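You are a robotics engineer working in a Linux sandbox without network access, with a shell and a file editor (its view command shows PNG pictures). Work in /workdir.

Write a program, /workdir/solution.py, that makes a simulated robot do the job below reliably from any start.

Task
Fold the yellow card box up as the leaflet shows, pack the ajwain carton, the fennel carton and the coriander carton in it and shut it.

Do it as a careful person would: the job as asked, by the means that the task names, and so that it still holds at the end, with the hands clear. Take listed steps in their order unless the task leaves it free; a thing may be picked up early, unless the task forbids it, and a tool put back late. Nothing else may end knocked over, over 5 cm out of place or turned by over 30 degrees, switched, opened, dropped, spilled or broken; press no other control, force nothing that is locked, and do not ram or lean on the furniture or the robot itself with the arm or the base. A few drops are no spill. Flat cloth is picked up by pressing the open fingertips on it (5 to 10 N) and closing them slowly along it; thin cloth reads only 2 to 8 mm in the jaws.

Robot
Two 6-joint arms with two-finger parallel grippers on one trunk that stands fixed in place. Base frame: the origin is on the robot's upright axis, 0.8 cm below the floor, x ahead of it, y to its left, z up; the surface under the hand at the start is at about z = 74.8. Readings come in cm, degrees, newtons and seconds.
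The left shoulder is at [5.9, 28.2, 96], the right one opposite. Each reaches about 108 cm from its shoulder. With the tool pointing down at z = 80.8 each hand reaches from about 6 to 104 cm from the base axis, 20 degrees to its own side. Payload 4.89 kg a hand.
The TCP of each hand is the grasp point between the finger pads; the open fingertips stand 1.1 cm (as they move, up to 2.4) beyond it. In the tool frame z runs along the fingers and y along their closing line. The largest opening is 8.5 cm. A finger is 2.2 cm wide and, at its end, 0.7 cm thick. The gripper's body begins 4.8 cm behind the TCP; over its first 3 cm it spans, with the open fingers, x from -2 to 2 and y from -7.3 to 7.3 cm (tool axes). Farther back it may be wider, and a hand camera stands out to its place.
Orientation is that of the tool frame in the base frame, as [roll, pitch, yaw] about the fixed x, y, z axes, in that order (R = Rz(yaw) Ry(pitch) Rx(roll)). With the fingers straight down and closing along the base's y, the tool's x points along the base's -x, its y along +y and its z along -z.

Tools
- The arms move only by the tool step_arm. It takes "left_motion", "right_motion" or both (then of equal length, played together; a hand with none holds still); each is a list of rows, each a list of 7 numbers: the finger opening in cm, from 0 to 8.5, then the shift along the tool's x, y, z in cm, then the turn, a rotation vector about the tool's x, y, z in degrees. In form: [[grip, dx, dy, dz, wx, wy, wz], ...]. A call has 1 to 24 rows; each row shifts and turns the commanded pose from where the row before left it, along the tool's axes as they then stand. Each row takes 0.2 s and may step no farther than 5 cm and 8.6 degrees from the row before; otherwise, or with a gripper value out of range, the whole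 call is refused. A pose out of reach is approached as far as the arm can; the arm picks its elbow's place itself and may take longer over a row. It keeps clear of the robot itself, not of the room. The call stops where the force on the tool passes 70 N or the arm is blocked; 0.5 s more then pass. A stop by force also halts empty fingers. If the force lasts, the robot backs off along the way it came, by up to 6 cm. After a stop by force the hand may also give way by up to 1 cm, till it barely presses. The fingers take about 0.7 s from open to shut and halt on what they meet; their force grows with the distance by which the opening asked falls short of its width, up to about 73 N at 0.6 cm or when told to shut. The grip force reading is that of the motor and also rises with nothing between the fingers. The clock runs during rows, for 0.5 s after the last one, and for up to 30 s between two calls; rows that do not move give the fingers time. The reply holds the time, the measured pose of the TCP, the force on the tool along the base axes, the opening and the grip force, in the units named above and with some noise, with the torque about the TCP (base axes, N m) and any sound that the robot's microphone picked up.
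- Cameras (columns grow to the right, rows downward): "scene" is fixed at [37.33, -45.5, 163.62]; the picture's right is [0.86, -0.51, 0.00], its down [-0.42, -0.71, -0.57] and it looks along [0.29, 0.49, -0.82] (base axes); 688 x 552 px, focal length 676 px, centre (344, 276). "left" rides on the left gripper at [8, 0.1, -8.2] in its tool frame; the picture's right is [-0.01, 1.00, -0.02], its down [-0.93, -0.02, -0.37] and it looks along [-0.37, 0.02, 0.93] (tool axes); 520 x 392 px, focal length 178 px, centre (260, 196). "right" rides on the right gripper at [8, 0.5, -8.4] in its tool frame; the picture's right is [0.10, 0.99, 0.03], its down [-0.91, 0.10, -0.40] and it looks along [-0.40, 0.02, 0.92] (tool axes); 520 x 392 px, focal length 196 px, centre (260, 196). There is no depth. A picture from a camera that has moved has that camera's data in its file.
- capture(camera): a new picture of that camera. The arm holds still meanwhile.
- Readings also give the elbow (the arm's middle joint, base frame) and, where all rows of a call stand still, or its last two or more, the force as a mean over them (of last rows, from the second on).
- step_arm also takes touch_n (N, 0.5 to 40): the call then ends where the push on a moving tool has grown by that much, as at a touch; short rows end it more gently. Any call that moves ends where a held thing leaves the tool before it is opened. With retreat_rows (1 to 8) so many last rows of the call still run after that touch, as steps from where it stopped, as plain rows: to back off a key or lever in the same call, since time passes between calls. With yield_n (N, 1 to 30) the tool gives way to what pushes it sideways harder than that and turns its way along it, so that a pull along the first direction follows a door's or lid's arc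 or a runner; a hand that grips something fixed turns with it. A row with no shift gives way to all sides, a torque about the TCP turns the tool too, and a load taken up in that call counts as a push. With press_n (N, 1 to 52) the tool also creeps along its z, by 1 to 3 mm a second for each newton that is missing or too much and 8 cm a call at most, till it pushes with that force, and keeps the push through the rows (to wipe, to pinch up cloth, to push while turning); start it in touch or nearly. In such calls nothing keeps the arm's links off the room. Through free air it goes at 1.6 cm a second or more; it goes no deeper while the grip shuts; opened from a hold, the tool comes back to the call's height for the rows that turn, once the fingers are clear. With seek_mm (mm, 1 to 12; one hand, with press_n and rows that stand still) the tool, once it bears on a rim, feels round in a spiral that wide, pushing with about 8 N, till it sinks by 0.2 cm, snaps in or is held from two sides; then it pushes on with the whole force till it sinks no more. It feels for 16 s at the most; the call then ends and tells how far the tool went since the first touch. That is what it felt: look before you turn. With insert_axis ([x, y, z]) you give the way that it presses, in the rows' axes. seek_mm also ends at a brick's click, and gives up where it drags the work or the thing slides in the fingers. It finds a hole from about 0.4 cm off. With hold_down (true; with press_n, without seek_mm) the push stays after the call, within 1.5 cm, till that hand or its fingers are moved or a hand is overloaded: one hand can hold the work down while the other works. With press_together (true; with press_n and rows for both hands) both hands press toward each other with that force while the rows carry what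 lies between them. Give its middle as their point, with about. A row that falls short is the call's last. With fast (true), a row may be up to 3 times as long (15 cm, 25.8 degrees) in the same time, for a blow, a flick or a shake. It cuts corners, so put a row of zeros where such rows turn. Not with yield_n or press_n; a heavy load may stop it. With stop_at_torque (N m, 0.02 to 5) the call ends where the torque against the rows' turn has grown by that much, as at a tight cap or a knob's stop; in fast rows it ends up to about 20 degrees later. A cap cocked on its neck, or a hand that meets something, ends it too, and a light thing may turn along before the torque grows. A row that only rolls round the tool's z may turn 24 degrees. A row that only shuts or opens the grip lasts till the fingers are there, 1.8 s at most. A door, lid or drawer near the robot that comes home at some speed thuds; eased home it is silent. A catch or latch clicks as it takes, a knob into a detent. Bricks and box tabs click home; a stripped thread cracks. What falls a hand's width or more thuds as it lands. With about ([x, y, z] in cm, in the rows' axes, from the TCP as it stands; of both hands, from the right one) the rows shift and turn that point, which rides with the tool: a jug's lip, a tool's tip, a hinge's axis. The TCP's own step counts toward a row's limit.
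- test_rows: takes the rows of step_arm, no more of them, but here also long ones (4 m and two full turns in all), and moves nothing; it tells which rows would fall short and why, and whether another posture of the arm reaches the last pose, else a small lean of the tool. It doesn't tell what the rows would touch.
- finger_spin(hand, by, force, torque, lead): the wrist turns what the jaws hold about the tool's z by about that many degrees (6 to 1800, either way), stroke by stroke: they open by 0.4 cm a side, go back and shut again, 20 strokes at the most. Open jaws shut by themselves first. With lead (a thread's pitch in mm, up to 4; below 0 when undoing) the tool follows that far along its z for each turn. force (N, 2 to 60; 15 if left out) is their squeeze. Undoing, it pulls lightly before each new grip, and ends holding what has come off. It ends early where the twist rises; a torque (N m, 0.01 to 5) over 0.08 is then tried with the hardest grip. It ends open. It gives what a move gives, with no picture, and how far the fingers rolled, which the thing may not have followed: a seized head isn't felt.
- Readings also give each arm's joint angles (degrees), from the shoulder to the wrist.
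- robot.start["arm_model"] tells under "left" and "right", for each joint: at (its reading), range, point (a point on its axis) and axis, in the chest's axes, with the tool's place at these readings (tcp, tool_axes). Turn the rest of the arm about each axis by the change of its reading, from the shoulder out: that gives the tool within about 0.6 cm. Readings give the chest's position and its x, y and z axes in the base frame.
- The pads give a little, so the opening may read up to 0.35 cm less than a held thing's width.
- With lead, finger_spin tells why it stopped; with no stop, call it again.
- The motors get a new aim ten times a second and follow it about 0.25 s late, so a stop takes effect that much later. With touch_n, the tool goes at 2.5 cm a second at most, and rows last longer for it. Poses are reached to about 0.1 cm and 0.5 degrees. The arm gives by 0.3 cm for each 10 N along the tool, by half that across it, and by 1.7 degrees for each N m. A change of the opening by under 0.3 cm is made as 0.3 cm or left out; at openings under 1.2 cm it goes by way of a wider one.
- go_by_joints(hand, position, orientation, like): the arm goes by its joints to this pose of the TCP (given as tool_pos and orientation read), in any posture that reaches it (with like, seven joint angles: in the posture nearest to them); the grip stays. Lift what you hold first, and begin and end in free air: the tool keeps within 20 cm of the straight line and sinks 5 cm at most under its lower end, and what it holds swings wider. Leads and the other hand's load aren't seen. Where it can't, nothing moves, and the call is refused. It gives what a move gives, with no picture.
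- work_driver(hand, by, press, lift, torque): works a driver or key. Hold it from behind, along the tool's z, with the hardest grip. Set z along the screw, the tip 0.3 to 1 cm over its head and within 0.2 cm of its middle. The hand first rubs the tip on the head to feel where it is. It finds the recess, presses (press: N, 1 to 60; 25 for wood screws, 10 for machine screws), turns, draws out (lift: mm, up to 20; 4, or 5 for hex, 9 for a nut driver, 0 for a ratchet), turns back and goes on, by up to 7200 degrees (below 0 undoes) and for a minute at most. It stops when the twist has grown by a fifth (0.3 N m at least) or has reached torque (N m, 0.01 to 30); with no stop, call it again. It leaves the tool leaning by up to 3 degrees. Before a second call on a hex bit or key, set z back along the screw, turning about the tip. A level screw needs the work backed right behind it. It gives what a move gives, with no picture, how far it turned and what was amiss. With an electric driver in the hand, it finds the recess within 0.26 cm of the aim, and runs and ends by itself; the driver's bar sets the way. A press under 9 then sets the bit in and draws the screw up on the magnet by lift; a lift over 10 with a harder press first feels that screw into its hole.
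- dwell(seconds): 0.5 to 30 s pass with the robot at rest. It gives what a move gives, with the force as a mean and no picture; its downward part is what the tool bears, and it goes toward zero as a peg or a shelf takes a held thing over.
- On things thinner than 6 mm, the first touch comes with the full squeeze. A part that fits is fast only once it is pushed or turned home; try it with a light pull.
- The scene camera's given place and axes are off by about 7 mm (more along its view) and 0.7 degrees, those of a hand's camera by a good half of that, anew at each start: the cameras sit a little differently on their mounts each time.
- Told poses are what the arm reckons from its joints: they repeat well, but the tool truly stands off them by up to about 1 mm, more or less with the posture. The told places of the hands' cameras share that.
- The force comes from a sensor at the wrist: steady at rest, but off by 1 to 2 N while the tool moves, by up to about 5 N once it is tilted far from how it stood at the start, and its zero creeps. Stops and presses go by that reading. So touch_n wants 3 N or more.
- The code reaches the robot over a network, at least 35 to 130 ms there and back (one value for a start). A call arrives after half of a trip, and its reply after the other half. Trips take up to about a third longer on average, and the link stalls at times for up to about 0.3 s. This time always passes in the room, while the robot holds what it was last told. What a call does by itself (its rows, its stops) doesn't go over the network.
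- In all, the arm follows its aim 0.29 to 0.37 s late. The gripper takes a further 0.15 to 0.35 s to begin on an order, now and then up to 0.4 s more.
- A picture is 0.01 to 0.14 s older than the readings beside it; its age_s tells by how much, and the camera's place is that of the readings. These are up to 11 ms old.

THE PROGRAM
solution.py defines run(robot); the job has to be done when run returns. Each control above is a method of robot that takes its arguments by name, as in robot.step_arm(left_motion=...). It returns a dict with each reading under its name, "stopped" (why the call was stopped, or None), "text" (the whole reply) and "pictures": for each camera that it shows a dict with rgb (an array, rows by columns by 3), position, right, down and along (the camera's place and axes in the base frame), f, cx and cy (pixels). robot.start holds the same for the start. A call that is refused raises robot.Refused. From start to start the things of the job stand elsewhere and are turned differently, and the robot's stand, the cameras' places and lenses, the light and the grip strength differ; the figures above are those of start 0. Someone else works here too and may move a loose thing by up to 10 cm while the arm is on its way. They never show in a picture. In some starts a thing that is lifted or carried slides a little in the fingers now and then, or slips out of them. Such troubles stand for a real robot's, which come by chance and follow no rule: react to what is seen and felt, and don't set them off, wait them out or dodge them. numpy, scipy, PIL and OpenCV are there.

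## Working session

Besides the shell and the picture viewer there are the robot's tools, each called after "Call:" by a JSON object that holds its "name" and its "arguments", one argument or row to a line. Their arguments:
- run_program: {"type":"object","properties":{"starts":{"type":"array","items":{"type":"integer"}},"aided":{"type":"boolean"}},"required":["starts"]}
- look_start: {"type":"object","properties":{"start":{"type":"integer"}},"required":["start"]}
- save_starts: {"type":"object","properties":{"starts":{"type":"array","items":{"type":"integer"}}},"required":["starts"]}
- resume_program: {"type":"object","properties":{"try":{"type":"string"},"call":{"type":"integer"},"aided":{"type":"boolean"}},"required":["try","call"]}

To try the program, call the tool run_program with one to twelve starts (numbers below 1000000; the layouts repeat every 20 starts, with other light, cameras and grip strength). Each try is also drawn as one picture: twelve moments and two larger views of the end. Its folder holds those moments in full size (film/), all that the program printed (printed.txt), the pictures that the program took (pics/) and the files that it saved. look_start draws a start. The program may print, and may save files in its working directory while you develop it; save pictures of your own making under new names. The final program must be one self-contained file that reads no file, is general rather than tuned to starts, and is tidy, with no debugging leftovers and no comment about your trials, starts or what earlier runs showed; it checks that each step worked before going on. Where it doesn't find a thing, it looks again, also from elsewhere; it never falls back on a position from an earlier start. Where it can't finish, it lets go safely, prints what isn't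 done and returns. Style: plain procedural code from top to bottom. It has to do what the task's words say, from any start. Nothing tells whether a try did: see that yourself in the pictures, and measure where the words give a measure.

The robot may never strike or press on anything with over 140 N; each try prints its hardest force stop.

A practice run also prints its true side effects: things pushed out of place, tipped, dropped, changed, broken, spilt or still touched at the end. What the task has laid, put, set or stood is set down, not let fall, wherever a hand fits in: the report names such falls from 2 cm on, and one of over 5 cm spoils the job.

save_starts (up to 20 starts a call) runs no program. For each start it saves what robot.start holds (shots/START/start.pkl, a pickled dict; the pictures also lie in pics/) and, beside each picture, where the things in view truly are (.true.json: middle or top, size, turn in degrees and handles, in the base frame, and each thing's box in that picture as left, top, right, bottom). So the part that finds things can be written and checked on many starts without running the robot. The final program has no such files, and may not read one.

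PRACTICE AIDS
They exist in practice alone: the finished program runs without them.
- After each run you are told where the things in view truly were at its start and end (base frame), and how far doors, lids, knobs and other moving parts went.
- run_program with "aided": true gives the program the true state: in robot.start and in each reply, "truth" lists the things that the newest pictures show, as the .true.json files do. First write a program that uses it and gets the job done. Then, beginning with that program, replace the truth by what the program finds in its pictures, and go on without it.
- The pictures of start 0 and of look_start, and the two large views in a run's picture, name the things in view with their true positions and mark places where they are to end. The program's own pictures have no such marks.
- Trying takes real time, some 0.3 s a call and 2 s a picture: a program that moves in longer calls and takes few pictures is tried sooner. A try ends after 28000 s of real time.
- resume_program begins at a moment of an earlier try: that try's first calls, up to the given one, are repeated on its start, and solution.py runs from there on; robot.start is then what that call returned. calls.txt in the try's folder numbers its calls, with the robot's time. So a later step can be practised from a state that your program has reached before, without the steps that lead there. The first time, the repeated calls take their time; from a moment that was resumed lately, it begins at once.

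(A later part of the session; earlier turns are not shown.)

```bash
cd /workdir && cat dev/m.py dev/s.py
```

```text
import re

import numpy as np
import cv2
from scipy.spatial.transform import Rotation

HANDS = {"left": 1, "right": -1}
DOWN = np.diag([-1.0, 1.0, -1.0])
UP = np.array([0.0, 0.0, 1.0])
S = {}


def vec(*v):
    return np.array(v, float)


def sind(a):
    return np.sin(np.radians(a))


def cosd(a):
    return np.cos(np.radians(a))


def turned(degrees):
    """Places and directions on the table are complex numbers, x + iy."""
    return np.exp(1j * np.radians(degrees))


def rot(degrees):
    return Rotation.from_rotvec(np.radians(degrees)).as_matrix()


def turn_between(a, b):
    return np.degrees(Rotation.from_matrix(a.T @ b).as_rotvec())


def aim(spin, lean_x=0.0, lean_y=0.0):
    """Tool axes: fingers down, spun about the upright, the wrist leaning toward +x and +y."""
    return rot(vec(-lean_y, lean_x, 0)) @ rot(UP * spin) @ DOWN


def aim_of(axes):
    swing = np.cross(UP, -axes[:, 2])
    size = np.linalg.norm(swing)
    swing = swing / max(size, 1e-9) * np.degrees(np.arctan2(size, -axes[2, 2]))
    twist = rot(swing).T @ axes @ DOWN
    return vec(np.degrees(np.arctan2(twist[1, 0], twist[0, 0])), swing[1], -swing[0])


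def tip_length(grip):
    return np.interp(grip, [0, 1, 2, 3, 4, 5, 6, 7, 8.5], [2.37, 2.4, 2.38, 2.32, 2.22, 2.06, 1.86, 1.6, 1.07])


def measured(hand):
    r = S["reply"]
    return vec(*r[hand + "_tool_pos"]), Rotation.from_euler("xyz", r[hand + "_orientation"], degrees=True).as_matrix()


def force(hand):
    return vec(*S["reply"][hand + "_ft_force"])


def begin(robot):
    S.update(robot=robot, reply=robot.start, events="", mount=dict.fromkeys(MOUNT, 0.0))
    S["pose"] = {h: (*measured(h), opening(h)) for h in HANDS}
    if "arm_model" not in robot.start: return  # DEV
    S["shoulder"] = {h: vec(*robot.start["chest position"]) + robot.start["arm_model"][h]["point"][0] for h in HANDS}


def steps(hand, waypoints, stride):
    start, out = S["pose"][hand], []
    for end in waypoints:
        a, b = aim_of(start[1]), aim_of(end[1])
        n = int(max(1, np.ceil(np.linalg.norm(end[0] - start[0]) / stride - 1e-6), np.ceil(np.linalg.norm(b - a) / 8.4 - 1e-6)))
        while True:
            axes = [aim(*(a + (b - a) * k / n)) for k in range(n + 1)]
            if max(np.linalg.norm(turn_between(p, q)) for p, q in zip(axes, axes[1:])) < 8.55:
                break
            n += 1
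        out += [(start[0] + (end[0] - start[0]) * k / n, axes[k], end[2]) for k in range(1, n + 1)]
        start = end
    return out


def opening(hand):
    return float(np.clip(S["reply"][hand + "_opening"], 0, 8.5))


def hand_spheres(pose):
    """Balls (centre and radius) that cover a hand: first its two fingers, then knuckles, body, camera and wrist."""
    p, axes, grip = pose
    tip = tip_length(grip)
    finger = [(grip / 2 + 0.4, tip - 0.8, 1.35), (grip / 2 + 0.6, tip - 2.7, 1.5), (grip / 2 + 1.8, tip - 4.8, 1.9),
              (grip / 4 + 3.8, tip / 2 - 6, 1.6), (5.8, -7.5, 1.5), (grip / 4 + 1, -5, 2)]
    balls = vec(*[(0, side * y, z, r) for y, z, r in finger for side in (1, -1)], (0, 0, -9.5, 4.2), (0, 0, -14, 4.2),
                (0, 0, -19, 4.2), (0, 0, -24, 6), (8.3, 0, -9.3, 2.8), (-5, 0, -9, 1.8))
    return np.c_[p + balls[:, :3] @ axes.T, balls[:, 3]]


def clearance(pose):
    """How far the gripper's knuckles, camera and wrist stay above the table."""
    balls = hand_spheres(pose)[8:]
    return (balls[:, 2] - balls[:, 3]).min() - S["origin"][2]


def move(paths, stride=4.8, **options):
    """Takes the hands through their waypoints (TCP, axes, opening); returns why it stopped, if it did."""
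    for _ in range(60):
        tracks = {h: steps(h, w, stride) for h, w in paths.items() if w}
        if not tracks:
            return None
        for track in tracks.values():
            if min(map(clearance, track)) < 0.5:
                raise RuntimeError("a hand would come too near the table")
        n = min(24, max(map(len, tracks.values())))
        rows = {}
        for h, track in tracks.items():
            track += [track[-1]] * (n - len(track))
            rows[h + "_motion"] = [[float(v) for v in (b[2], *(a[1].T @ (b[0] - a[0])), *turn_between(a[1], b[1]))]
                                   for a, b in zip([S["pose"][h]] + track, track[:n])]
        S["reply"] = S["robot"].step_arm(**rows, **options)
        S["events"] += S["reply"]["text"]
        sounds()  # DEV
        short = re.search(r"out of reach.*?row (\d+).*", S["reply"]["text"])
        stop = S["reply"]["stopped"]
        if short:
            n = int(short.group(1))
            log("SHORT", short.group(0))  # DEV
        for h, track in tracks.items():
            S["pose"][h] = track[n - 1]
        if stop:
            row = re.search(r"row (\d+)", stop)
            n = int(row.group(1)) - 1 if row else n - 1
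            for h, track in tracks.items():
                S["pose"][h] = (*measured(h), track[n][2])
            if "changed by as much" not in stop:
                log("STOP", stop[:70])  # DEV
            if "held thing left" not in stop:
                return stop
        if short:
            return short.group(0)
        paths = {h: track[n:] for h, track in tracks.items()}
    return "kept stopping"


def go(paths, stride=4.8, **options):
    """A move that has to run to its end, or to a touch if one is asked for; returns whether it touched."""
    stop = move(paths, stride, **options)
    if stop and not ("touch_n" in options and "changed by as much" in stop):
        raise RuntimeError("a move was cut short: " + stop)
    return bool(stop)


def wait(seconds):
    S["reply"] = S["robot"].dwell(seconds=seconds)


def resync(hand):
    S["pose"][hand] = (*measured(hand), S["pose"][hand][2])


def world(p):
    return S["origin"] + S["axes"] @ vec(*p)


def local(p):
    return S["axes"].T @ (p - S["origin"])


def tip_pose(p, way, grip, finger=0):
    """The pose that puts the fingertips' middle (or the inner edge of finger +1 or -1) at p of the box frame."""
    axes = S["axes"] @ aim(*way)
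    return world(p) - axes @ vec(0, finger * grip / 2, tip_length(grip)), axes, grip


def tip_now(hand, finger=0):
    p, axes = measured(hand)
    grip = max(0.0, S["reply"][hand + "_opening"])
    return local(p + axes @ vec(0, finger * grip / 2, tip_length(grip)))


def shifted(hand, by, grip=None):
    p, axes, g = S["pose"][hand]
    return p + S["axes"] @ vec(*by), axes, g if grip is None else grip


def hold_down(hand, newtons, path=None):
    """Presses straight down, along the path if there is one, and keeps pressing."""
    down = S["pose"][hand][1].T @ -UP
    go({hand: path or [S["pose"][hand]] * 2}, press_n=newtons, hold_down=True, insert_axis=[float(v) for v in down])
    resync(hand)


def lift(hand, by=9.0):
    resync(hand)
    go({hand: [shifted(hand, UP * by)]})
    resync(hand)


def blank_needs():
    poses = [("left", tip_pose((14.6, 0, 0), (-90, 3.2, 0), 7.5, 1)), ("left", tip_pose((14.6, 0, 8), (-90, 3.2, 0), 7.5, 1)),
             ("left", tip_pose((14.8, 5.5, 0.7), (-90, 12, 0), 4, 1)), ("left", tip_pose((15.3, 5.5, 3.8), (-90, 12, 0), 4, 1)),
             ("right", tip_pose((10.3, -12.3, 8), (90, 8, 0), 4.5)), ("right", tip_pose((6.9, -5.2, 2.3), (-52, 8, 0), 1))]
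    return poses, [-14.7, -20.5j, -9 + 28j, 13 + 28j, 14 - 13j]


def over(x, y, z, spin):
    return tip_pose((x, y, z), (spin, 0, 0), 8.5)


def look(paths, crease=None, expected={}):
    """Takes the hands along their paths and sees where the box is and whether the given crease stands as expected, or how else."""
    go(paths)
    shots = pictures(*paths)
    before = S["box"]
    moving = {name: 5 if name in expected else 3 for name in (*expected, "back wall", "lid") if {**before, **expected}[name] not in (0, 90)}
    loose = {**{name: 2 for name in CREASES if {**before, **expected}[name] not in (0, 90)}, **moving}
    guess = {**before, **expected}
    if crease:
        spreads = {"x": 1, "y": 1, "yaw": 3, **loose}
        likely = best_fit(shots, [guess], spreads)
        other = best_fit(shots, [{**before, crease: angle} for angle in range(1, 136, 10)], spreads)
        log(f"  scan {crease} {likely[crease]:.0f}:{evidence(shots, likely):.0f} {other[crease]:.0f}:{evidence(shots, other):.0f}")  # DEV
        if evidence(shots, other) > evidence(shots, likely) + 8 and abs(other[crease] - likely[crease]) > 12:
            guess, likely = before, other
        guess = {**guess, **{key: likely[key] for key in ("x", "y", "yaw", *moving)}}
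    set_box(guess)
    if not locate_box(shots, loose):
        set_box(before)
        raise RuntimeError("the box does not look as it should")
    S["box"].update({name: guess[name] for name in CREASES if name not in moving})
    scan(shots, expected)  # DEV


def take_hold(hand, x, y, lean, newtons):
    """Presses the box's floor onto the table with the fingertips, unless the hand does so already."""
    side = HANDS[hand]
    if np.linalg.norm(tip_now(hand) - (x, y, 0.8)) < 1.5 and force(hand)[2] > 10:
        return
    for low in HANDS:
        if tip_now(low)[2] < 2:
            lift(low, 3 if low == hand else 9)
    at = lambda z: tip_pose((x, y, z), (-90 * side, 0, lean * side), 3)
    go({hand: [at(min(9, tip_now(hand)[2])), at(2.5), at(1.2)]})
    hold_down(hand, newtons)


def study_blank():
    """Looks at the blank closely from three sides, which tells both its place and how the cameras sit."""
    shots = []
    for spin in (70, 0, -90):
        go({"left": [over(0, 22, 16, spin)], "right": [over(0, -12, 14, -spin)]})
        shots += pictures(*HANDS)
    before = S["box"]
    if not locate_box(shots[-2:]) or abs(place(S["box"]) - place(before)) > 1 or not locate_box(shots, MOUNT):
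        raise RuntimeError("the blank is not where it was")


def lay_out():
    place_blank()
    study_blank()


def outer_finger(hinge, out, spin, lean, grip):
    """Which finger is the outer one at a panel, and the poses that put its tip so far out from the crease and so high."""
    finger = np.sign(aim(spin)[:, 1] @ out)
    return finger, lambda r, z, more=0: tip_pose(hinge + out * r + UP * z, (spin, *((lean + more) * out[:2])), grip, finger)


def lift_edge(hand, hinge, out, length, spin, scoop, bites):
    """Raises a flat panel with a pad pressed against its edge. On the way the pad leans back by scoop; bites tells
    how far in it presses at each angle."""
    finger, at = outer_finger(hinge, out, spin, 3.2, 7.5)
    go({hand: [at(length + 0.7, z) for z in (8, 2, 0.5)]})
    go({hand: [at(length + 0.7, -0.8)]}, 0.2, touch_n=3)
    z = tip_now(hand, finger)[2] - hinge[2]
    rep("table", hand, finger)  # DEV
    go({hand: [at(length, z - 0.05), at(length - bites[0], z - 0.08)]}, 0.3)
    rep("edge", hand, finger)  # DEV
    length = (tip_now(hand, finger) - hinge) @ out
    go({hand: [at((length - bite) * cosd(a), z + (length - bite) * sind(a), min(1.5 * a, scoop)) for a, bite in bites.items()]})
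    rep("lifted", hand, finger)  # DEV


def raise_side(name, sign):
    out = vec(sign, 0, 0)
    take_hold("right", -1.3 * sign, -1.5, 32, 48)
    look({"left": [over(sign * 6, 11, 14, -90)]})
    lift_edge("left", vec(sign * 9.15, 0, 0.15), out, 4.8, -90, 10, dict.fromkeys((0, 4, 10, 18, 27, 36, 45, 54, 62), 0.75))
    away = [shifted("left", out * 0.8 + UP), shifted("left", out * 2.3 + UP), shifted("left", out * 2 + UP * 5)]
    look({"left": away + [over(sign * 7, 8, 13, -90)]}, name, {name: 25})


def bend_side(name, sign):
    """Gets a finger under a raised side and bends it well past upright, so that it springs back to about there."""
    height = 4.8
    take_hold("right", -1.3 * sign, -1.5, 32, 48)
    finger, at = outer_finger(vec(sign * 9.3, 5.5, 0.15), vec(sign, 0, 0), -90, 12, 4)
    under = [at(height + r, z) for r, z in ((0, 8), (1.2, 4.6), (1.2, 2.8), (0.9, 1.8), (0.7, 0.5), (0.2, 0.5))]
    by_edge = [at(height * cosd(a) - 0.3, height * sind(a) - 1.4) for a in range(28, 85, 10)]
    by_face = [at(3.7 * cosd(a) + 0.15 * sind(a), 3.7 * sind(a) - 0.15 * cosd(a)) for a in (88, 98, 108, 118, 128, 136, 143)]
    go({"left": under + by_edge + by_face})
    wait(3)
    rep("over", "left", finger)  # DEV
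    back = [at(3.9 * cosd(a), 3.9 * sind(a) + 0.15) for a in (122, 102, 82)]
    look({"left": back + [at(1.8, height), at(1.8, 8), over(sign * 4, 9, 14, -90)]}, name, {name: 77})


def fold_sides():
    for name, sign in (("near side", -1), ("far side", 1)):
        insist(name, 11, raise_side, sign)
        insist(name, 68, bend_side, sign)


def insist(name, least, fold, *how):
    """Folds a crease, again if need be, till it is seen to stand at least that far."""
    for _ in range(3):
        if S["box"][name] < least:
            fold(name, *how)
    if S["box"][name] < least:
        raise RuntimeError(f"the {name} does not stay folded")


def hold_for(worker):
    """Has the other hand hold the box down, from the far end, while this one works at its own end."""
    holder, end = ("right", 1) if worker == "left" else ("left", -1)
    if tip_now(holder)[2] > 2:
        if tip_now(worker)[2] < 2:
            lift(worker)
        look({worker: [over(3, 13 * end, 12, -90 * end)], holder: [tip_pose((0, -8 * end, 12), (90 * end, 0, -32 * end), 5)]})
        take_hold(holder, 0, -2 * end, 32, 44)
        look({worker: [over(3, 13 * end, 12, -90 * end)]})


def fold_ear(name, sign, end):
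    """Takes an ear between the fingers and twists it about its crease."""
    hand, lean = "left" if end > 0 else "right", sign * 8

    def at(a, height, grip):
        p = vec(sign * 9.15, end * 8.32, 0.15) + rot(vec(0, lean, 0)) @ vec(-sign * 4 * sind(a), end * 4 * cosd(a), height)
        return tip_pose(p, (sign * end * (a - 90), lean, 0), grip)

    hold_for(hand)
    start = S["box"][name]
    go({hand: [at(start, 8, 4.5), at(start, 5, 4.5), at(start, 2.2, 4.5), at(start, 2.2, 0.6)]})
    go({hand: [at(a, 2.2, 0.6) for a in np.linspace(start, 140, 19)[1:]]})
    rep("twisted", hand)  # DEV
    back = [at(a, 2.2, 0.6) for a in np.linspace(132, 80, 8)] + [at(80, 2.2, 3), at(80, 8, 3)]
    look({hand: back + [over(sign * 3 + 3, end * 13, 13, 0)]}, name, {name: 70})


def fold_ears():
    for end, word in ((1, "back"), (-1, "front")):
        insist(f"far {word} ear", 55, fold_ear, 1, end)
        insist(f"near {word} ear", 55, fold_ear, -1, end)


def slope(angle):
    """The direction at that angle above the box's y axis."""
    return vec(0, cosd(angle), sind(angle))


def fold_front_wall(name):
    """Raises the front wall with the two panels beyond it, and starts their creases by tipping them over the ears."""
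    hinge, out, length = vec(0, -8.65, 0.15), vec(0, -1, 0), 10.1
    hold_for("right")
    if S["box"][name] < 9:
        S["bite"] = min(S.get("bite", 0.35) + 0.15, 0.8)
        bites = {a: S["bite"] + np.interp(a, [0, 10, 25, 50], [0, 0.05, 0.15, 0.2]) for a in (0, 2, 5, 9, 13, 17, 21, 25, 30, 35, 40, 46, 52)}
        lift_edge("right", hinge, out, length, 0, 16, bites)
< truncated lines 372-380 >
... rep("tipped")  # DEV
    back = [tipped(a) for a in (45, 25, 0)] + [at(11, 8.7), at(14, 7.5), at(16.5, 7), at(17, 11)]
    go({"right": back})
    lift("left")
    look({"right": [over(0, -12, 17, 0)], "left": [over(0, 15, 16, -90)]}, name, {name: 47, "wall top": 16, "near side": 74, "far side": 74})


def corner_pose(first, second, down, corner=1):
    """The pose that puts one corner of each fingertip at the two points, the fingers running about along down."""
    grip = float(np.linalg.norm(second - first))
    y = (second - first) / grip
    x = np.cross(y, down) / np.linalg.norm(np.cross(y, down))
    axes = S["axes"] @ np.column_stack([x, y, np.cross(x, y)])
    return world((first + second) / 2) - axes @ vec(1.1 * corner, 0, tip_length(grip)), axes, min(grip, 8.5)


def on_inner_wall(wall, top, inner, along=3.0):
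    """A point on the outer face of the inner wall, with the three creases of the front at these angles."""
    turn = 180 - wall - top - inner
    return vec(-3.8, -8.65, 0.15) + 4.8 * slope(180 - wall) + 0.7 * slope(180 - wall - top) + along * slope(turn) + 0.15 * slope(turn + 90)


def roll_inner_wall():
    """With the sides held upright, rolls the inner wall over the ears and pinches it against the front wall."""

    def both(p, x, lean, z=4.0):
        return corner_pose(vec(x, p[1] + 1.9, z), p, slope(lean - 90))

    def swung(a):
        dip, lean = np.interp(a, [45, 90], [-15, -25]), np.interp(a, [-12, 90], [-5, -3])
        arm = np.interp(a, [-12, 20, 45, 90], [5.8, 7.7, 7.7, 5.6]) * vec(-cosd(a) * cosd(dip), -sind(a) * cosd(dip), sind(dip))
        return corner_pose(level + arm, level, rot(UP * a) @ slope(lean - 90))

    def pinched(inner, along, dip):
        p = on_inner_wall(90, 96, inner, along)
        return corner_pose(p - (p[1] + 8.85) * slope(dip) / cosd(dip), p, -UP)

    first, level = on_inner_wall(*(S["box"][crease] for crease in CREASES[:3])), on_inner_wall(87, 87, 8)
    side = lambda x, z, grip: tip_pose((x, 2.5, z), (-90, 0, 32), grip)
    go({"right": [both(first + (0, -2, 4), -10.8, 35, 8), both(first + (0, -1, 0), -10.8, 35)],
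        "left": [side(9.7, 9, 5), side(9.7, 2.2, 5)]})
    go({"left": [side(9.15, 2.2, 3), side(9.15, 2.2, 0)]})
    hold_down("left", 10)
    rep("side held", "left")  # DEV
    for part in (((50, 20, 0, -10.8), (65, 22, 2, -10.8), (80, 25, 5, -10.8)), ((81, 25, 5, -10), (82, 26, 5, -9.25)),
                 [(*angles, -9.25) for angles in ((88, 30, 9), (89, 37, 13), (88, 50, 13), (87, 62, 13), (87, 74, 10), (87, 87, 8))]):
        points = [(on_inner_wall(*angles), x, np.interp(sum(angles), [65, 110, 182], [35, 20, -5])) for *angles, x in part]
        go({"right": [both(p, x, lean, min(4.0, p[2] - 1.5)) for p, x, lean in points]})
        rep(part[-1], "right", 1)  # DEV
    go({"right": [swung(a) for a in np.linspace(-12, 90, 15)]})
    rep("swung", "right", 1)  # DEV
    for stage in ((8, 3, 25), (16, 3, 25), (28, 3.1, 22), (38, 3.3, 17), (46, 3.5, 11), (52, 3.7, 5), (57, 3.8, 0)):
        go({"right": [pinched(*stage)]})
    rep("pinched", "right", 1)  # DEV
    z = tip_now("right")[2]
    for grip in (2.35, 2.0, 1.65, 1.3, 0.95, 0.6):
        outer = vec(-3.8, -8.85 + max(0, 1 - grip) / 2, z)
        go({"right": [corner_pose(outer, outer + (0, grip, 0), -UP)]})
    rep("shut", "right", 1)  # DEV
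    go({"right": [shifted("right", (0, 0, 0), 4), shifted("right", (0, 0, 7), 4)]})


def pitched(p, pitch):
    """A point of the box, once that is tipped up about its front edge."""
    return vec(0, -8.8, 0) + rot(vec(pitch, 0, 0)) @ (vec(*p) - vec(0, -8.8, 0))


def wall_pose(grip, height=1.8, pitch=0):
    return tip_pose(pitched((0, -8.3, height), pitch), (0, 0, -pitch), grip)


def fold_front():
    """Folds the front wall over the ears and presses on it till the inner wall's two tabs have clicked into the floor."""
    insist("front wall", 25, fold_front_wall)
    S["events"] = ""
    roll_inner_wall()
    for x in (0, -4, 3):
        if S["events"].count("click") < 2:
            go({"right": [tip_pose((x, -8, z), (0, 0, 0), 0) for z in (9, 6, 5, 3.9)]})
            rep("pressed")  # DEV
            go({"right": [tip_pose((x, -8, 9), (0, 0, 0), 0)]})
    log("  clicks", S["events"].count("click"))  # DEV
    if "click" in S["events"]:
        S["box"].update(dict.fromkeys(CREASES[:3] + ["near side", "far side", "near front ear", "far front ear"], 90))
    resync("left")
    go({"left": [shifted("left", (0, 0, 0), 4), shifted("left", (0, 2, 8), 4)]})
    if "click" not in S["events"]:
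        raise RuntimeError("the tabs of the inner wall do not click home")


def on_lid(wall, lid, along, gap=0.0):
    """A point on the lid's middle line, or that far off its outer face, with the back wall and the lid at these angles."""
    return vec(0, 8.65, 0.15) + 4.8 * slope(wall) + along * slope(wall + lid) + gap * slope(wall + lid - 90)


def lid_pose(wall, pitch, grip, along=16.3):
    return world(pitched(on_lid(wall, 0, along), pitch)), S["axes"] @ aim(0, 0, 90 - wall - pitch), grip


def ears_pose(y, z, pitch, lean=0):
    return tip_pose(pitched((0, y, z), pitch), (90, 0, -pitch - lean), 8.5)


def twist_pose(name, wall, lid, angle, grip, off=0):
    """The pose that holds a wing or the flap at that angle to the lid, or stands off from there."""
    along = slope(wall + lid)
    if name == "flap":
        out = slope(wall + lid + angle)
        p, back, camera_side = on_lid(wall, lid, 16.33) + 2.7 * out, vec(sind(10), 0, 0) + out * cosd(10), vec(-1, 0, 0)
    else:
        sign = 1 if name == "far wing" else -1
        out = vec(sign, 0, 0) * cosd(angle) + slope(wall + lid + 90) * sind(angle)
        p, back, camera_side = on_lid(wall, lid, 14) + (sign * 8.7, 0, 0) + 3.7 * out, along * cosd(28) + out * sind(28), -sign * out
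    y = np.cross(camera_side, back) / np.linalg.norm(np.cross(camera_side, back))
    return world(p + (off + 1.2) * back), S["axes"] @ np.column_stack([np.cross(back, y), y, -back]), grip


def move_tray():
    """Takes the tray by its front wall and slides it to where the lid can be reached from all sides."""
    poses = [("left", twist_pose(name, 38, 0, angle, 6, off)) for name, angle, off in
             (("far wing", 0, 3.5), ("far wing", 25, 7), ("near wing", 153, 0), ("flap", 54, 8), ("flap", 108, 0))]
    poses += [("left", lid_pose(0, 22, 7, 24)), ("right", ears_pose(12, 8, 22)), ("right", over(3.5, 1, 13, 90))]
    centre, turn = best_place((poses, [-11 - 9j, -11 + 12j, 13 + 28j]), -1)
    log("  tray room", np.round(room((poses, []), place(S["box"]), turned(S["box"]["yaw"])), 1), np.round(room((poses, []), centre, turn), 1), centre, round(np.angle(turn, deg=True)))  # DEV
    go({"right": [wall_pose(4, 8), wall_pose(4), wall_pose(0.5)]})
    rep("wall")  # DEV
    if not 0.7 < opening("right") < 1.4:
        raise RuntimeError("the front wall is not between the fingers")
    set_box({**S["box"], "x": centre.real, "y": centre.imag, "yaw": np.angle(turn, deg=True)})
    go({"right": [wall_pose(0.5, 1.9), wall_pose(0.5)], "left": [lid_view()]}, 1.5)
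    look({"left": [lid_view()]})


def fold_back_wall(name):
    """Tips the tray so that the left hand can take the lid, sweeps the back ears in, and raises the back wall by the lid."""
    go({"left": [tip_pose((0, 32, 22), (-20, 0, 40), 7), lid_pose(0, 22, 7, 24)]})
    go({"right": [wall_pose(0.5, pitch=pitch) for pitch in (5, 11, 17, 22)]})
    rep("pitched")  # DEV
    go({"left": [lid_pose(0, 22, 7), lid_pose(0, 22, 0)]})
    rep("lid", "left")  # DEV
    go({"right": [wall_pose(4, pitch=22), wall_pose(4, 8, 22), ears_pose(12, 8, 22), ears_pose(12, 1, 22)]})
    go({"right": [ears_pose(7.6, 1, 22, 8)]})
    rep("swept")  # DEV
    go({"right": [ears_pose(7.6, 0.7, pitch, 8) for pitch in (17, 11, 5, 0)],
        "left": [lid_pose(22 - pitch, pitch, 0) for pitch in (17, 11, 5, 0)]})
    hold_down("right", 15)
    go({"left": [lid_pose(wall, 0, 0) for wall in (28, 35, 42, 49, 56, 62)]})
    wait(2)
    rep("62", "left")  # DEV
    go({"left": [lid_pose(wall, 0, 0) for wall in (54, 46, 38, 30)]})
    lift("right", 7)
    take_hold("right", 0, 0, 25, 30)
    rep("hold")  # DEV
    go({"left": [lid_pose(wall, 0, 0) for wall in (38, 46, 54, 62, 70, 78, 85, 91)]})
    wait(5)
    rep("91", "left")  # DEV
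    back = [lid_pose(wall, 0, 0) for wall in (83, 75, 67, 59, 52)] + [lid_pose(52, 0, 7), lid_pose(52, 0, 7, 24)]
    look({"left": back + [lid_view()]}, name, {name: 38, "lid": 1, "near back ear": 85, "far back ear": 85})


def lid_view():
    return tip_pose((0, 22, 23), (-90, 0, 10), 8.5)


def fold_back():
    look({"right": [over(3, -10, 15, 0)], "left": [over(3, 24, 20, -20)]})
    move_tray()
    insist("back wall", 25, fold_back_wall)


def twist_panel(name, most, settled):
    """Takes a wing or the flap between the fingers, twists it as far as the hand can and lets the crease settle there."""
    at = lambda *how: twist_pose(name, S["box"]["back wall"], S["box"]["lid"], *how)
    take_hold("right", 0, 0, 25, 30)
    start, clear = S["box"][name], 6 if name == "flap" else 3.5
    go({"left": [at(start + 25, 6, clear + 3.5), at(start, 6, clear), at(start, 6), at(start, 0)]})
    rep("gripped", "left")  # DEV
    if name == "flap":
        lift("right")
        go({"right": [tip_pose((0, -16, 14), (90, 0, -35), 5)]})
    go({"left": [at(a, 0) for a in np.linspace(start, most, 21)[1:]]})
    wait(0.5 if name == "flap" else 7)
    rep("twisted", "left")  # DEV
    back = [at(a, 0) for a in np.linspace(most - 6, settled, 9)] + [at(settled, 3.5), at(settled, 3.5, 8)]
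    look({"left": back + [lid_view()]}, name, {"flap": -17, name: settled})


def fold_lid():
    insist("near wing", 83, twist_panel, 153, 89)
    insist("far wing", 83, twist_panel, 153, 89)
    insist("flap", 35, twist_panel, 108, 54)


def part_cartons(width):
    """Opens the fingers between two cartons in the box, while the other hand steadies the box by a wing."""
    between = lambda z, grip: tip_pose((0, 0.9, z), (90, 0, 0), grip)
    wing = lambda z, grip: tip_pose(on_lid(S["box"]["back wall"], S["box"]["lid"], 10, -2.4) + (-8.7, 0, z), (-90, 0, 10), grip)
    look({"left": [lid_view()], "right": [between(13, 0)]})
    go({"left": [wing(8, 4), wing(0, 4), wing(0, 0)], "right": [between(3.5, 0)]})
    rep("wing", "left")  # DEV
    if not go({"right": [between(1.3, 0)]}, 0.5, touch_n=4):
        go({"right": [between(1.3, grip) for grip in (width / 2, width - 0.6, width + 0.55)]})
    go({"right": [shifted("right", (0, 0, 0), 3), between(10, 3)], "left": [wing(0, 3), wing(8, 3), lid_view()]})


def pack():
    """Sets the first two cartons side by side, parts them and sets the third between them."""
    for name, sign in zip(CARTONS, (1, -1, 0)):
        width = S["cartons"][name]["width"]
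        if not sign:
            part_cartons(S["felt"])
        move_carton(name, complex(*world((sign * (width / 2 + 1.25), 0.9, 0))[:2]), S["box"]["yaw"] + 90, True)


def shut_pose(wall, lid, along, gap=0.0):
    """Both fingertips on the lid's outer face, or that far off it."""
    lean = np.interp(wall + lid, [30, 60, 90, 130, 180], [66, 65, 50, 30, 20])
    p = on_lid(wall, lid, along, gap + 0.15)
    return corner_pose(p + (1.1, 0, 0), p + (7.7, 0, 0), slope(-90 - lean), -1)


def braced_pose(lid):
    """One fingertip on the lid, the other against the back wall."""
    p = on_lid(90, lid, 6, 0.15) + (1.1, 0, 0)
    return corner_pose(p, vec(1.1, 8.8, p[2] - np.sqrt(6.6 ** 2 - (8.8 - p[1]) ** 2)), -UP, -1)


def swing_lid():
    """Holds the box by its near side and swings the lid over till its wings are inside."""

    def swung(angle, along):
        bent = max(np.interp(angle, [63, 74, 85, 98, 180], [0, 2, 5, 8, 90]), lid * 1.15)
        return shut_pose(angle - bent, bent, along)

    wall, lid = S["box"]["back wall"], S["box"]["lid"]
    side = lambda grip, off=0: tip_pose(vec(-9.15, -3.8, 3.8) + off * slope(125), (90, 0, -50), grip)
    go({"right": [side(3, 7), side(3), side(0)],
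        "left": [tip_pose((0, 32, 27), (-45, 0, 20), 4), tip_pose((0, 34, 18), (-90, 0, 55), 4),
                 shut_pose(wall, lid, 21, 2.5), shut_pose(wall, lid, np.interp(wall + lid, [45, 70], [14, 8]), 2)]})
    grab("right"); rep("hold", "right")  # DEV
    if not 0.1 < opening("right") < 0.7:
        raise RuntimeError("the side is not between the fingers")
    go({"left": [swung(a, np.interp(a, [45, 74], [14, 8])) for a in np.linspace(wall + lid + 5, 120, 10)]})
    grab("scene"); rep("swing", "left", -1); rep("A")  # DEV
    if go({"left": [swung(a, 8 - (a - 120) / 12) for a in range(126, 145, 6)]}, touch_n=14):
        raise RuntimeError("a wing does not go in")
    rep("58", "left", -1); rep("B")  # DEV
    p = on_lid(90, 54, 6, 0.15) + (1.1, 0, 0)
    around = [corner_pose(p, p + 7.2 * (vec(cosd(a), 0, 0) + sind(a) * slope(-35)), slope(-117), -1) for a in range(15, 91, 15)]
    go({"left": around + [corner_pose(p, p + 7.2 * slope(-41), -UP, -1), braced_pose(54)]})
    rep("braced", "left", 1)  # DEV
    go({"right": [side(2), side(2, 3), tip_pose((-9.15, -14, 7.5), (90, 0, -50), 2)]})
    rep("free", "left", -1)  # DEV


def tuck_flap():
    """Pushes the flap back over the front wall while the lid comes down, and presses the lid home."""

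    def on_flap(lid, flap, down=2.6):
        return tip_pose(on_lid(90, lid, 16.33) + down * slope(90 + lid + flap) - 0.7 * slope(50) - (0, 0.15, 0), (0, 0, -50), 0)

    clear = S["box"]["flap"] - 35
    go({"right": [tip_pose((0, -17, 11), (0, 0, -50), 0), on_flap(67, clear, 5)], "left": [braced_pose(lid) for lid in (58, 62, 67)]})
    grab("right"); rep("67", "left", -1)  # DEV
    go({"right": [on_flap(67, flap) for flap in np.linspace(clear, 115, 9)]})
    rep("pushed", "left", -1)  # DEV
    for lid, down in ((72, 2.6), (76, 2.2), (80, 1.5)):
        go({"right": [on_flap(lid, 182 - lid, down)], "left": [braced_pose(lid)]})
        rep(lid, "left", -1)  # DEV
    go({"right": [shifted("right", (0, -7, 4))]})
    go({"left": [braced_pose(lid) for lid in (83, 86, 88, 90)]}, touch_n=20)
    rep("90", "left", -1)  # DEV


def shut_lid():
    """Swings the lid down and tucks the flap in behind the front wall."""
    look({"right": [over(0, -10, 15, 0)], "left": [lid_view()]})
    swing_lid()
    tuck_flap()
    wait(6)
    look({"left": [shifted("left", (0, 0.2, 0.5)), shifted("left", (0, 1, 2)), shifted("left", (0, 3, 8)), over(3, 16, 18, -90)], "right": [over(0, -14, 14, 90)]},
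         "lid", dict.fromkeys(CREASES, 90) | {"lid": 89})


def run(robot):
    begin(robot)
    jobs = [("find the things", survey), ("bring the blank within reach", place_blank), ("study", study_blank), ("fold the sides", fold_sides),
            ("fold the ears", fold_ears), ("fold the front", fold_front), ("fold the back wall", fold_back),
            ("fold the wings and the flap", fold_lid), ("pack the cartons", pack), ("shut the lid", shut_lid)]
    return dev_run(jobs)  # DEV
```

```bash
cd /workdir && ./lg; cat dev/dbg.py; cat mk
```

```text
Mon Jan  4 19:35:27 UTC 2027
/workdir/runs/052_start3
== 9 shut the lid t=560.7
565 look1 box a0.63 at 73.2,6.9,13 err -0.1 0.2 -0.0 -0.5
569 hold r -9.17 -3.89 3.91 g0.3 F-1,0,2 fw=89 wt=89 iw=90 f=55 ffe=90 fW=89 ns=90 nfe=90 nbe=85 nW=89 | -0.0 -0.3 0.3
572 swing l 1.25 5.76 11.41 g6.6 F-1,2,2 bw=90 l=26 fs=90 fbe=90 | 0.1 -0.4 -0.4
572 A r -9.15 -3.92 3.91 g0.3 F-1,-2,4  | 0.1 -0.4 -0.4
574 58 l 1.14 4.86 8.19 g6.6 F-1,1,4 l=50 | 0.1 -0.4 -0.4
574 B r -9.15 -3.92 3.91 g0.3 F-1,-2,4  | 0.1 -0.4 -0.4
578 braced l 0.10 8.86 4.18 g6.6 F-2,2,2 nbe=90 | 0.1 -0.4 -0.4
580 free l 0.14 3.90 8.66 g6.6 F-2,1,2  | 0.1 -0.6 -0.5
584 67 l 0.15 3.21 7.49 g6.6 F-1,0,2 l=62 | 0.1 -0.8 -0.3
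586 pushed l 0.14 3.25 7.57 g6.6 F-1,3,1 l=66 f=103 | 0.0 0.1 -0.1
587 72 l 0.18 3.05 7.06 g6.6 F-1,3,2 l=71 f=100 | 0.1 0.2 -0.4
588 76 l 0.16 2.90 6.79 g6.7 F-1,2,4 l=73 f=96 | 0.0 0.2 -0.6
589 80 l 0.18 2.78 6.58 g6.7 F-2,3,8 f=93 | 0.0 0.2 -0.5
592 90 l 0.13 2.61 5.41 g6.7 F-1,1,7 l=86 f=40 | -0.0 0.1 -0.5
  scan lid 91:44 73:49
603 look2 box a0.45 at 73.3,7.1,12 err 0.1 0.1 -0.0 0.2 l91/52
  CHEAT back wall 51.9
  CHEAT lid 52.0
  CHEAT flap 45.3
== done t=603.1
fw=89 wt=89 bw=52 l=52 f=45 fs=90 fbe=87 fW=89 ns=90 nbe=87 nW=89


import pickle,traceback,base64,time
np.set_printoptions(suppress=True,linewidth=200,precision=2)
D=dict(n=0,T={},last={},raw=[])
NAMES={'far side':'right side','near side':'left side','flap':'lid flap','far wing':'right lid wing','near wing':'left lid wing'}
def tname(k): return NAMES.get(k,k.replace('far','right').replace('near','left'))
def ab(k): return {'far wing':'fW','near wing':'nW'}.get(k,''.join(w[0] for w in k.split()))
def log(*a):
    with open('log.txt','a') as f: print(*a,file=f)
def truth(r):
    t=r.get('truth') or []
    if isinstance(t,dict): t=t['things']
    D['last']={x['name'].replace('yellow card box','').strip() or 'box':x for x in t}; D['T'].update(D['last'])
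def tpose():
    T=D['last']; M={'left side':(-9.15,0),'right side':(9.15,0),'front wall':(0,-8.65),'back wall':(0,8.65)}
    if 'box' not in T: return None
    b=T['box']
    if sum(k in T for k in M)<2: return vec(*b['centre'][:2],b['centre'][2]-.15,b['yaw'])
    P=np.array([complex(*M[k]) for k in M if k in T]+[0]); Q=np.array([complex(*T[k]['pivot'][:2]) for k in M if k in T]+[complex(*b['centre'][:2])])
    a=np.angle(((Q-Q.mean())*np.conj(P-P.mean())).sum()); c=Q.mean()-P.mean()*np.exp(1j*a)
    return vec(c.real,c.imag,(sum(b['foot_top_z'])+b['centre'][2]-.45)/3,np.degrees(a))
def off():
    p=tpose()
    if p is None: return ''
    e=local(p[:3]); return f"| {e[0]:.1f} {e[1]:.1f} {(p[3]-S['box']['yaw']+180)%360-180:.1f}"+(f" TILT{D['last']['box']['tilt']}" if D['last']['box']['tilt'] else '')
def ang():
    T=D['last']; new={k:T[tname(k)]['now'] for k in CREASES if tname(k) in T}; old=D.setdefault('ang',{})
    s=' '.join(f"{ab(k)}={v:.0f}" for k,v in new.items() if abs(v-old.get(k,0))>2); old.update({k:v for k,v in new.items() if abs(v-old.get(k,0))>2}); return s
def rep(tag,h='right',finger=0):
    log(f"{S['reply']['time']:.0f}",tag,h[0],' '.join(f'{v:.2f}' for v in tip_now(h,finger)),f"g{S['reply'][h+'_opening']:.1f}",'F'+','.join(f'{v:.0f}' for v in S['axes'].T@force(h)),ang(),off())
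def grab(c):
    r=S['robot'].capture(camera=c); truth(r); return r['pictures'][c]
def sounds():
    truth(S['reply'])
    s=[l for l in S['reply']['text'].split('\n') if not l.startswith(('left_','right_','chest','time','stop','left joints','right joints'))]
    if s: log('TEXT',[l[:110] for l in s])
def note(shots,before,after,loose):
    D['n']+=1
    pickle.dump(dict(shots=[{k:(v.astype(np.float16) if k=='rgb' else v) for k,v in s.items() if k not in CHANNELS} for s in shots],before=before,after=dict(after),loose=loose,T=D['T'],pose=tpose(),S={k:v for k,v in S.items() if k not in('robot','reply','events')}),open(f"look{D['n']:03d}.pkl",'wb'))
    a=f"{S['reply']['time']:.0f} look{D['n']} {after['thing']} a{agreement(shots,after):.2f} at {after['x']:.1f},{after['y']:.1f},{after['yaw']:.0f}"
    if after['thing']=='box':
        p=tpose()
        if p is not None: a+=f" err {after['x']-p[0]:.1f} {after['y']-p[1]:.1f} {after['z']-p[2]:.1f} {(after['yaw']-p[3]+180)%360-180:.1f}"
        log(a,*[f"{ab(k)}{after[k]:.0f}/{D['T'].get(tname(k),{}).get('now',-1):.0f}" for k in loose if k in CREASES and loose[k]>4])
    else:
        u=D['T'].get(after['thing']+' carton')
        log(a,f"w{after['width']:.2f}",*([f"err {after['x']-u['centre'][0]:.1f} {after['y']-u['centre'][1]:.1f} {(after['yaw']-u['yaw']+90)%180-90:.0f} w{u['size'][1]} tilt{u['tilt']}"] if u else []))
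def scan(shots,expected):
    for k in expected:
        t=D['last'].get(tname(k))
        if t and abs(t['now']-S['box'][k])>14: log('  CHEAT',k,t['now']); S['box'][k]=t['now']
def dev_run(jobs):
    first=0
    if RESUME:
        first,st=pickle.loads(base64.b64decode(RESUME)); st.pop('pose'); S.update(st)
    for k,(name,job) in enumerate(jobs):
        if k<first or k>LAST: continue
        log(f"== {k} {name} t={S['reply']['time']}"); pickle.dump((k,{k:v for k,v in S.items() if k not in('robot','reply','events')}),open(f'state{k}.pkl','wb'))
        try: job()
        except Exception as e:
            log('FAIL',repr(e)[:200],[f'{f.name}:{f.lineno}' for f in traceback.extract_tb(e.__traceback__)][1:]); rep('end','left'); rep('end'); [grab(c) for c in ('left','right','scene')]; return
    log(f"== done t={S['reply']['time']}"); grab('scene'); D['ang']={}; log(ang()); pickle.dump((LAST+1,{k:v for k,v in S.items() if k not in('robot','reply','events')}),open(f'state{LAST+1}.pkl','wb'))
#!/usr/bin/env python3
# mk [LAST stage] [run folder, stage to resume at]
import sys,base64,re,py_compile
a=sys.argv[1:]; s=''.join(open(f'/workdir/dev/{f}.py').read() for f in 'm v p s dbg'.split())
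s+=f"LAST={a[0] if a else 99}\n"
if len(a)>1:
    s+=f"RESUME={base64.b64encode(open(f'/workdir/runs/{a[1]}/state{a[2]}.pkl','rb').read())!r}\n"
    L=open(f'/workdir/runs/{a[1]}/log.txt').read(); t=float((re.search(rf'== {a[2]} .* t=(.*)',L) or re.search(r'== done t=(.*)',L)).group(1))
    print([l.strip() for l in open(f'/workdir/runs/{a[1]}/calls.txt') if abs(float(l.split()[1])-t)<.06])
else: s+="RESUME=None\n"
open('/workdir/solution.py','w').write(s); py_compile.compile('/workdir/solution.py',doraise=True)
```

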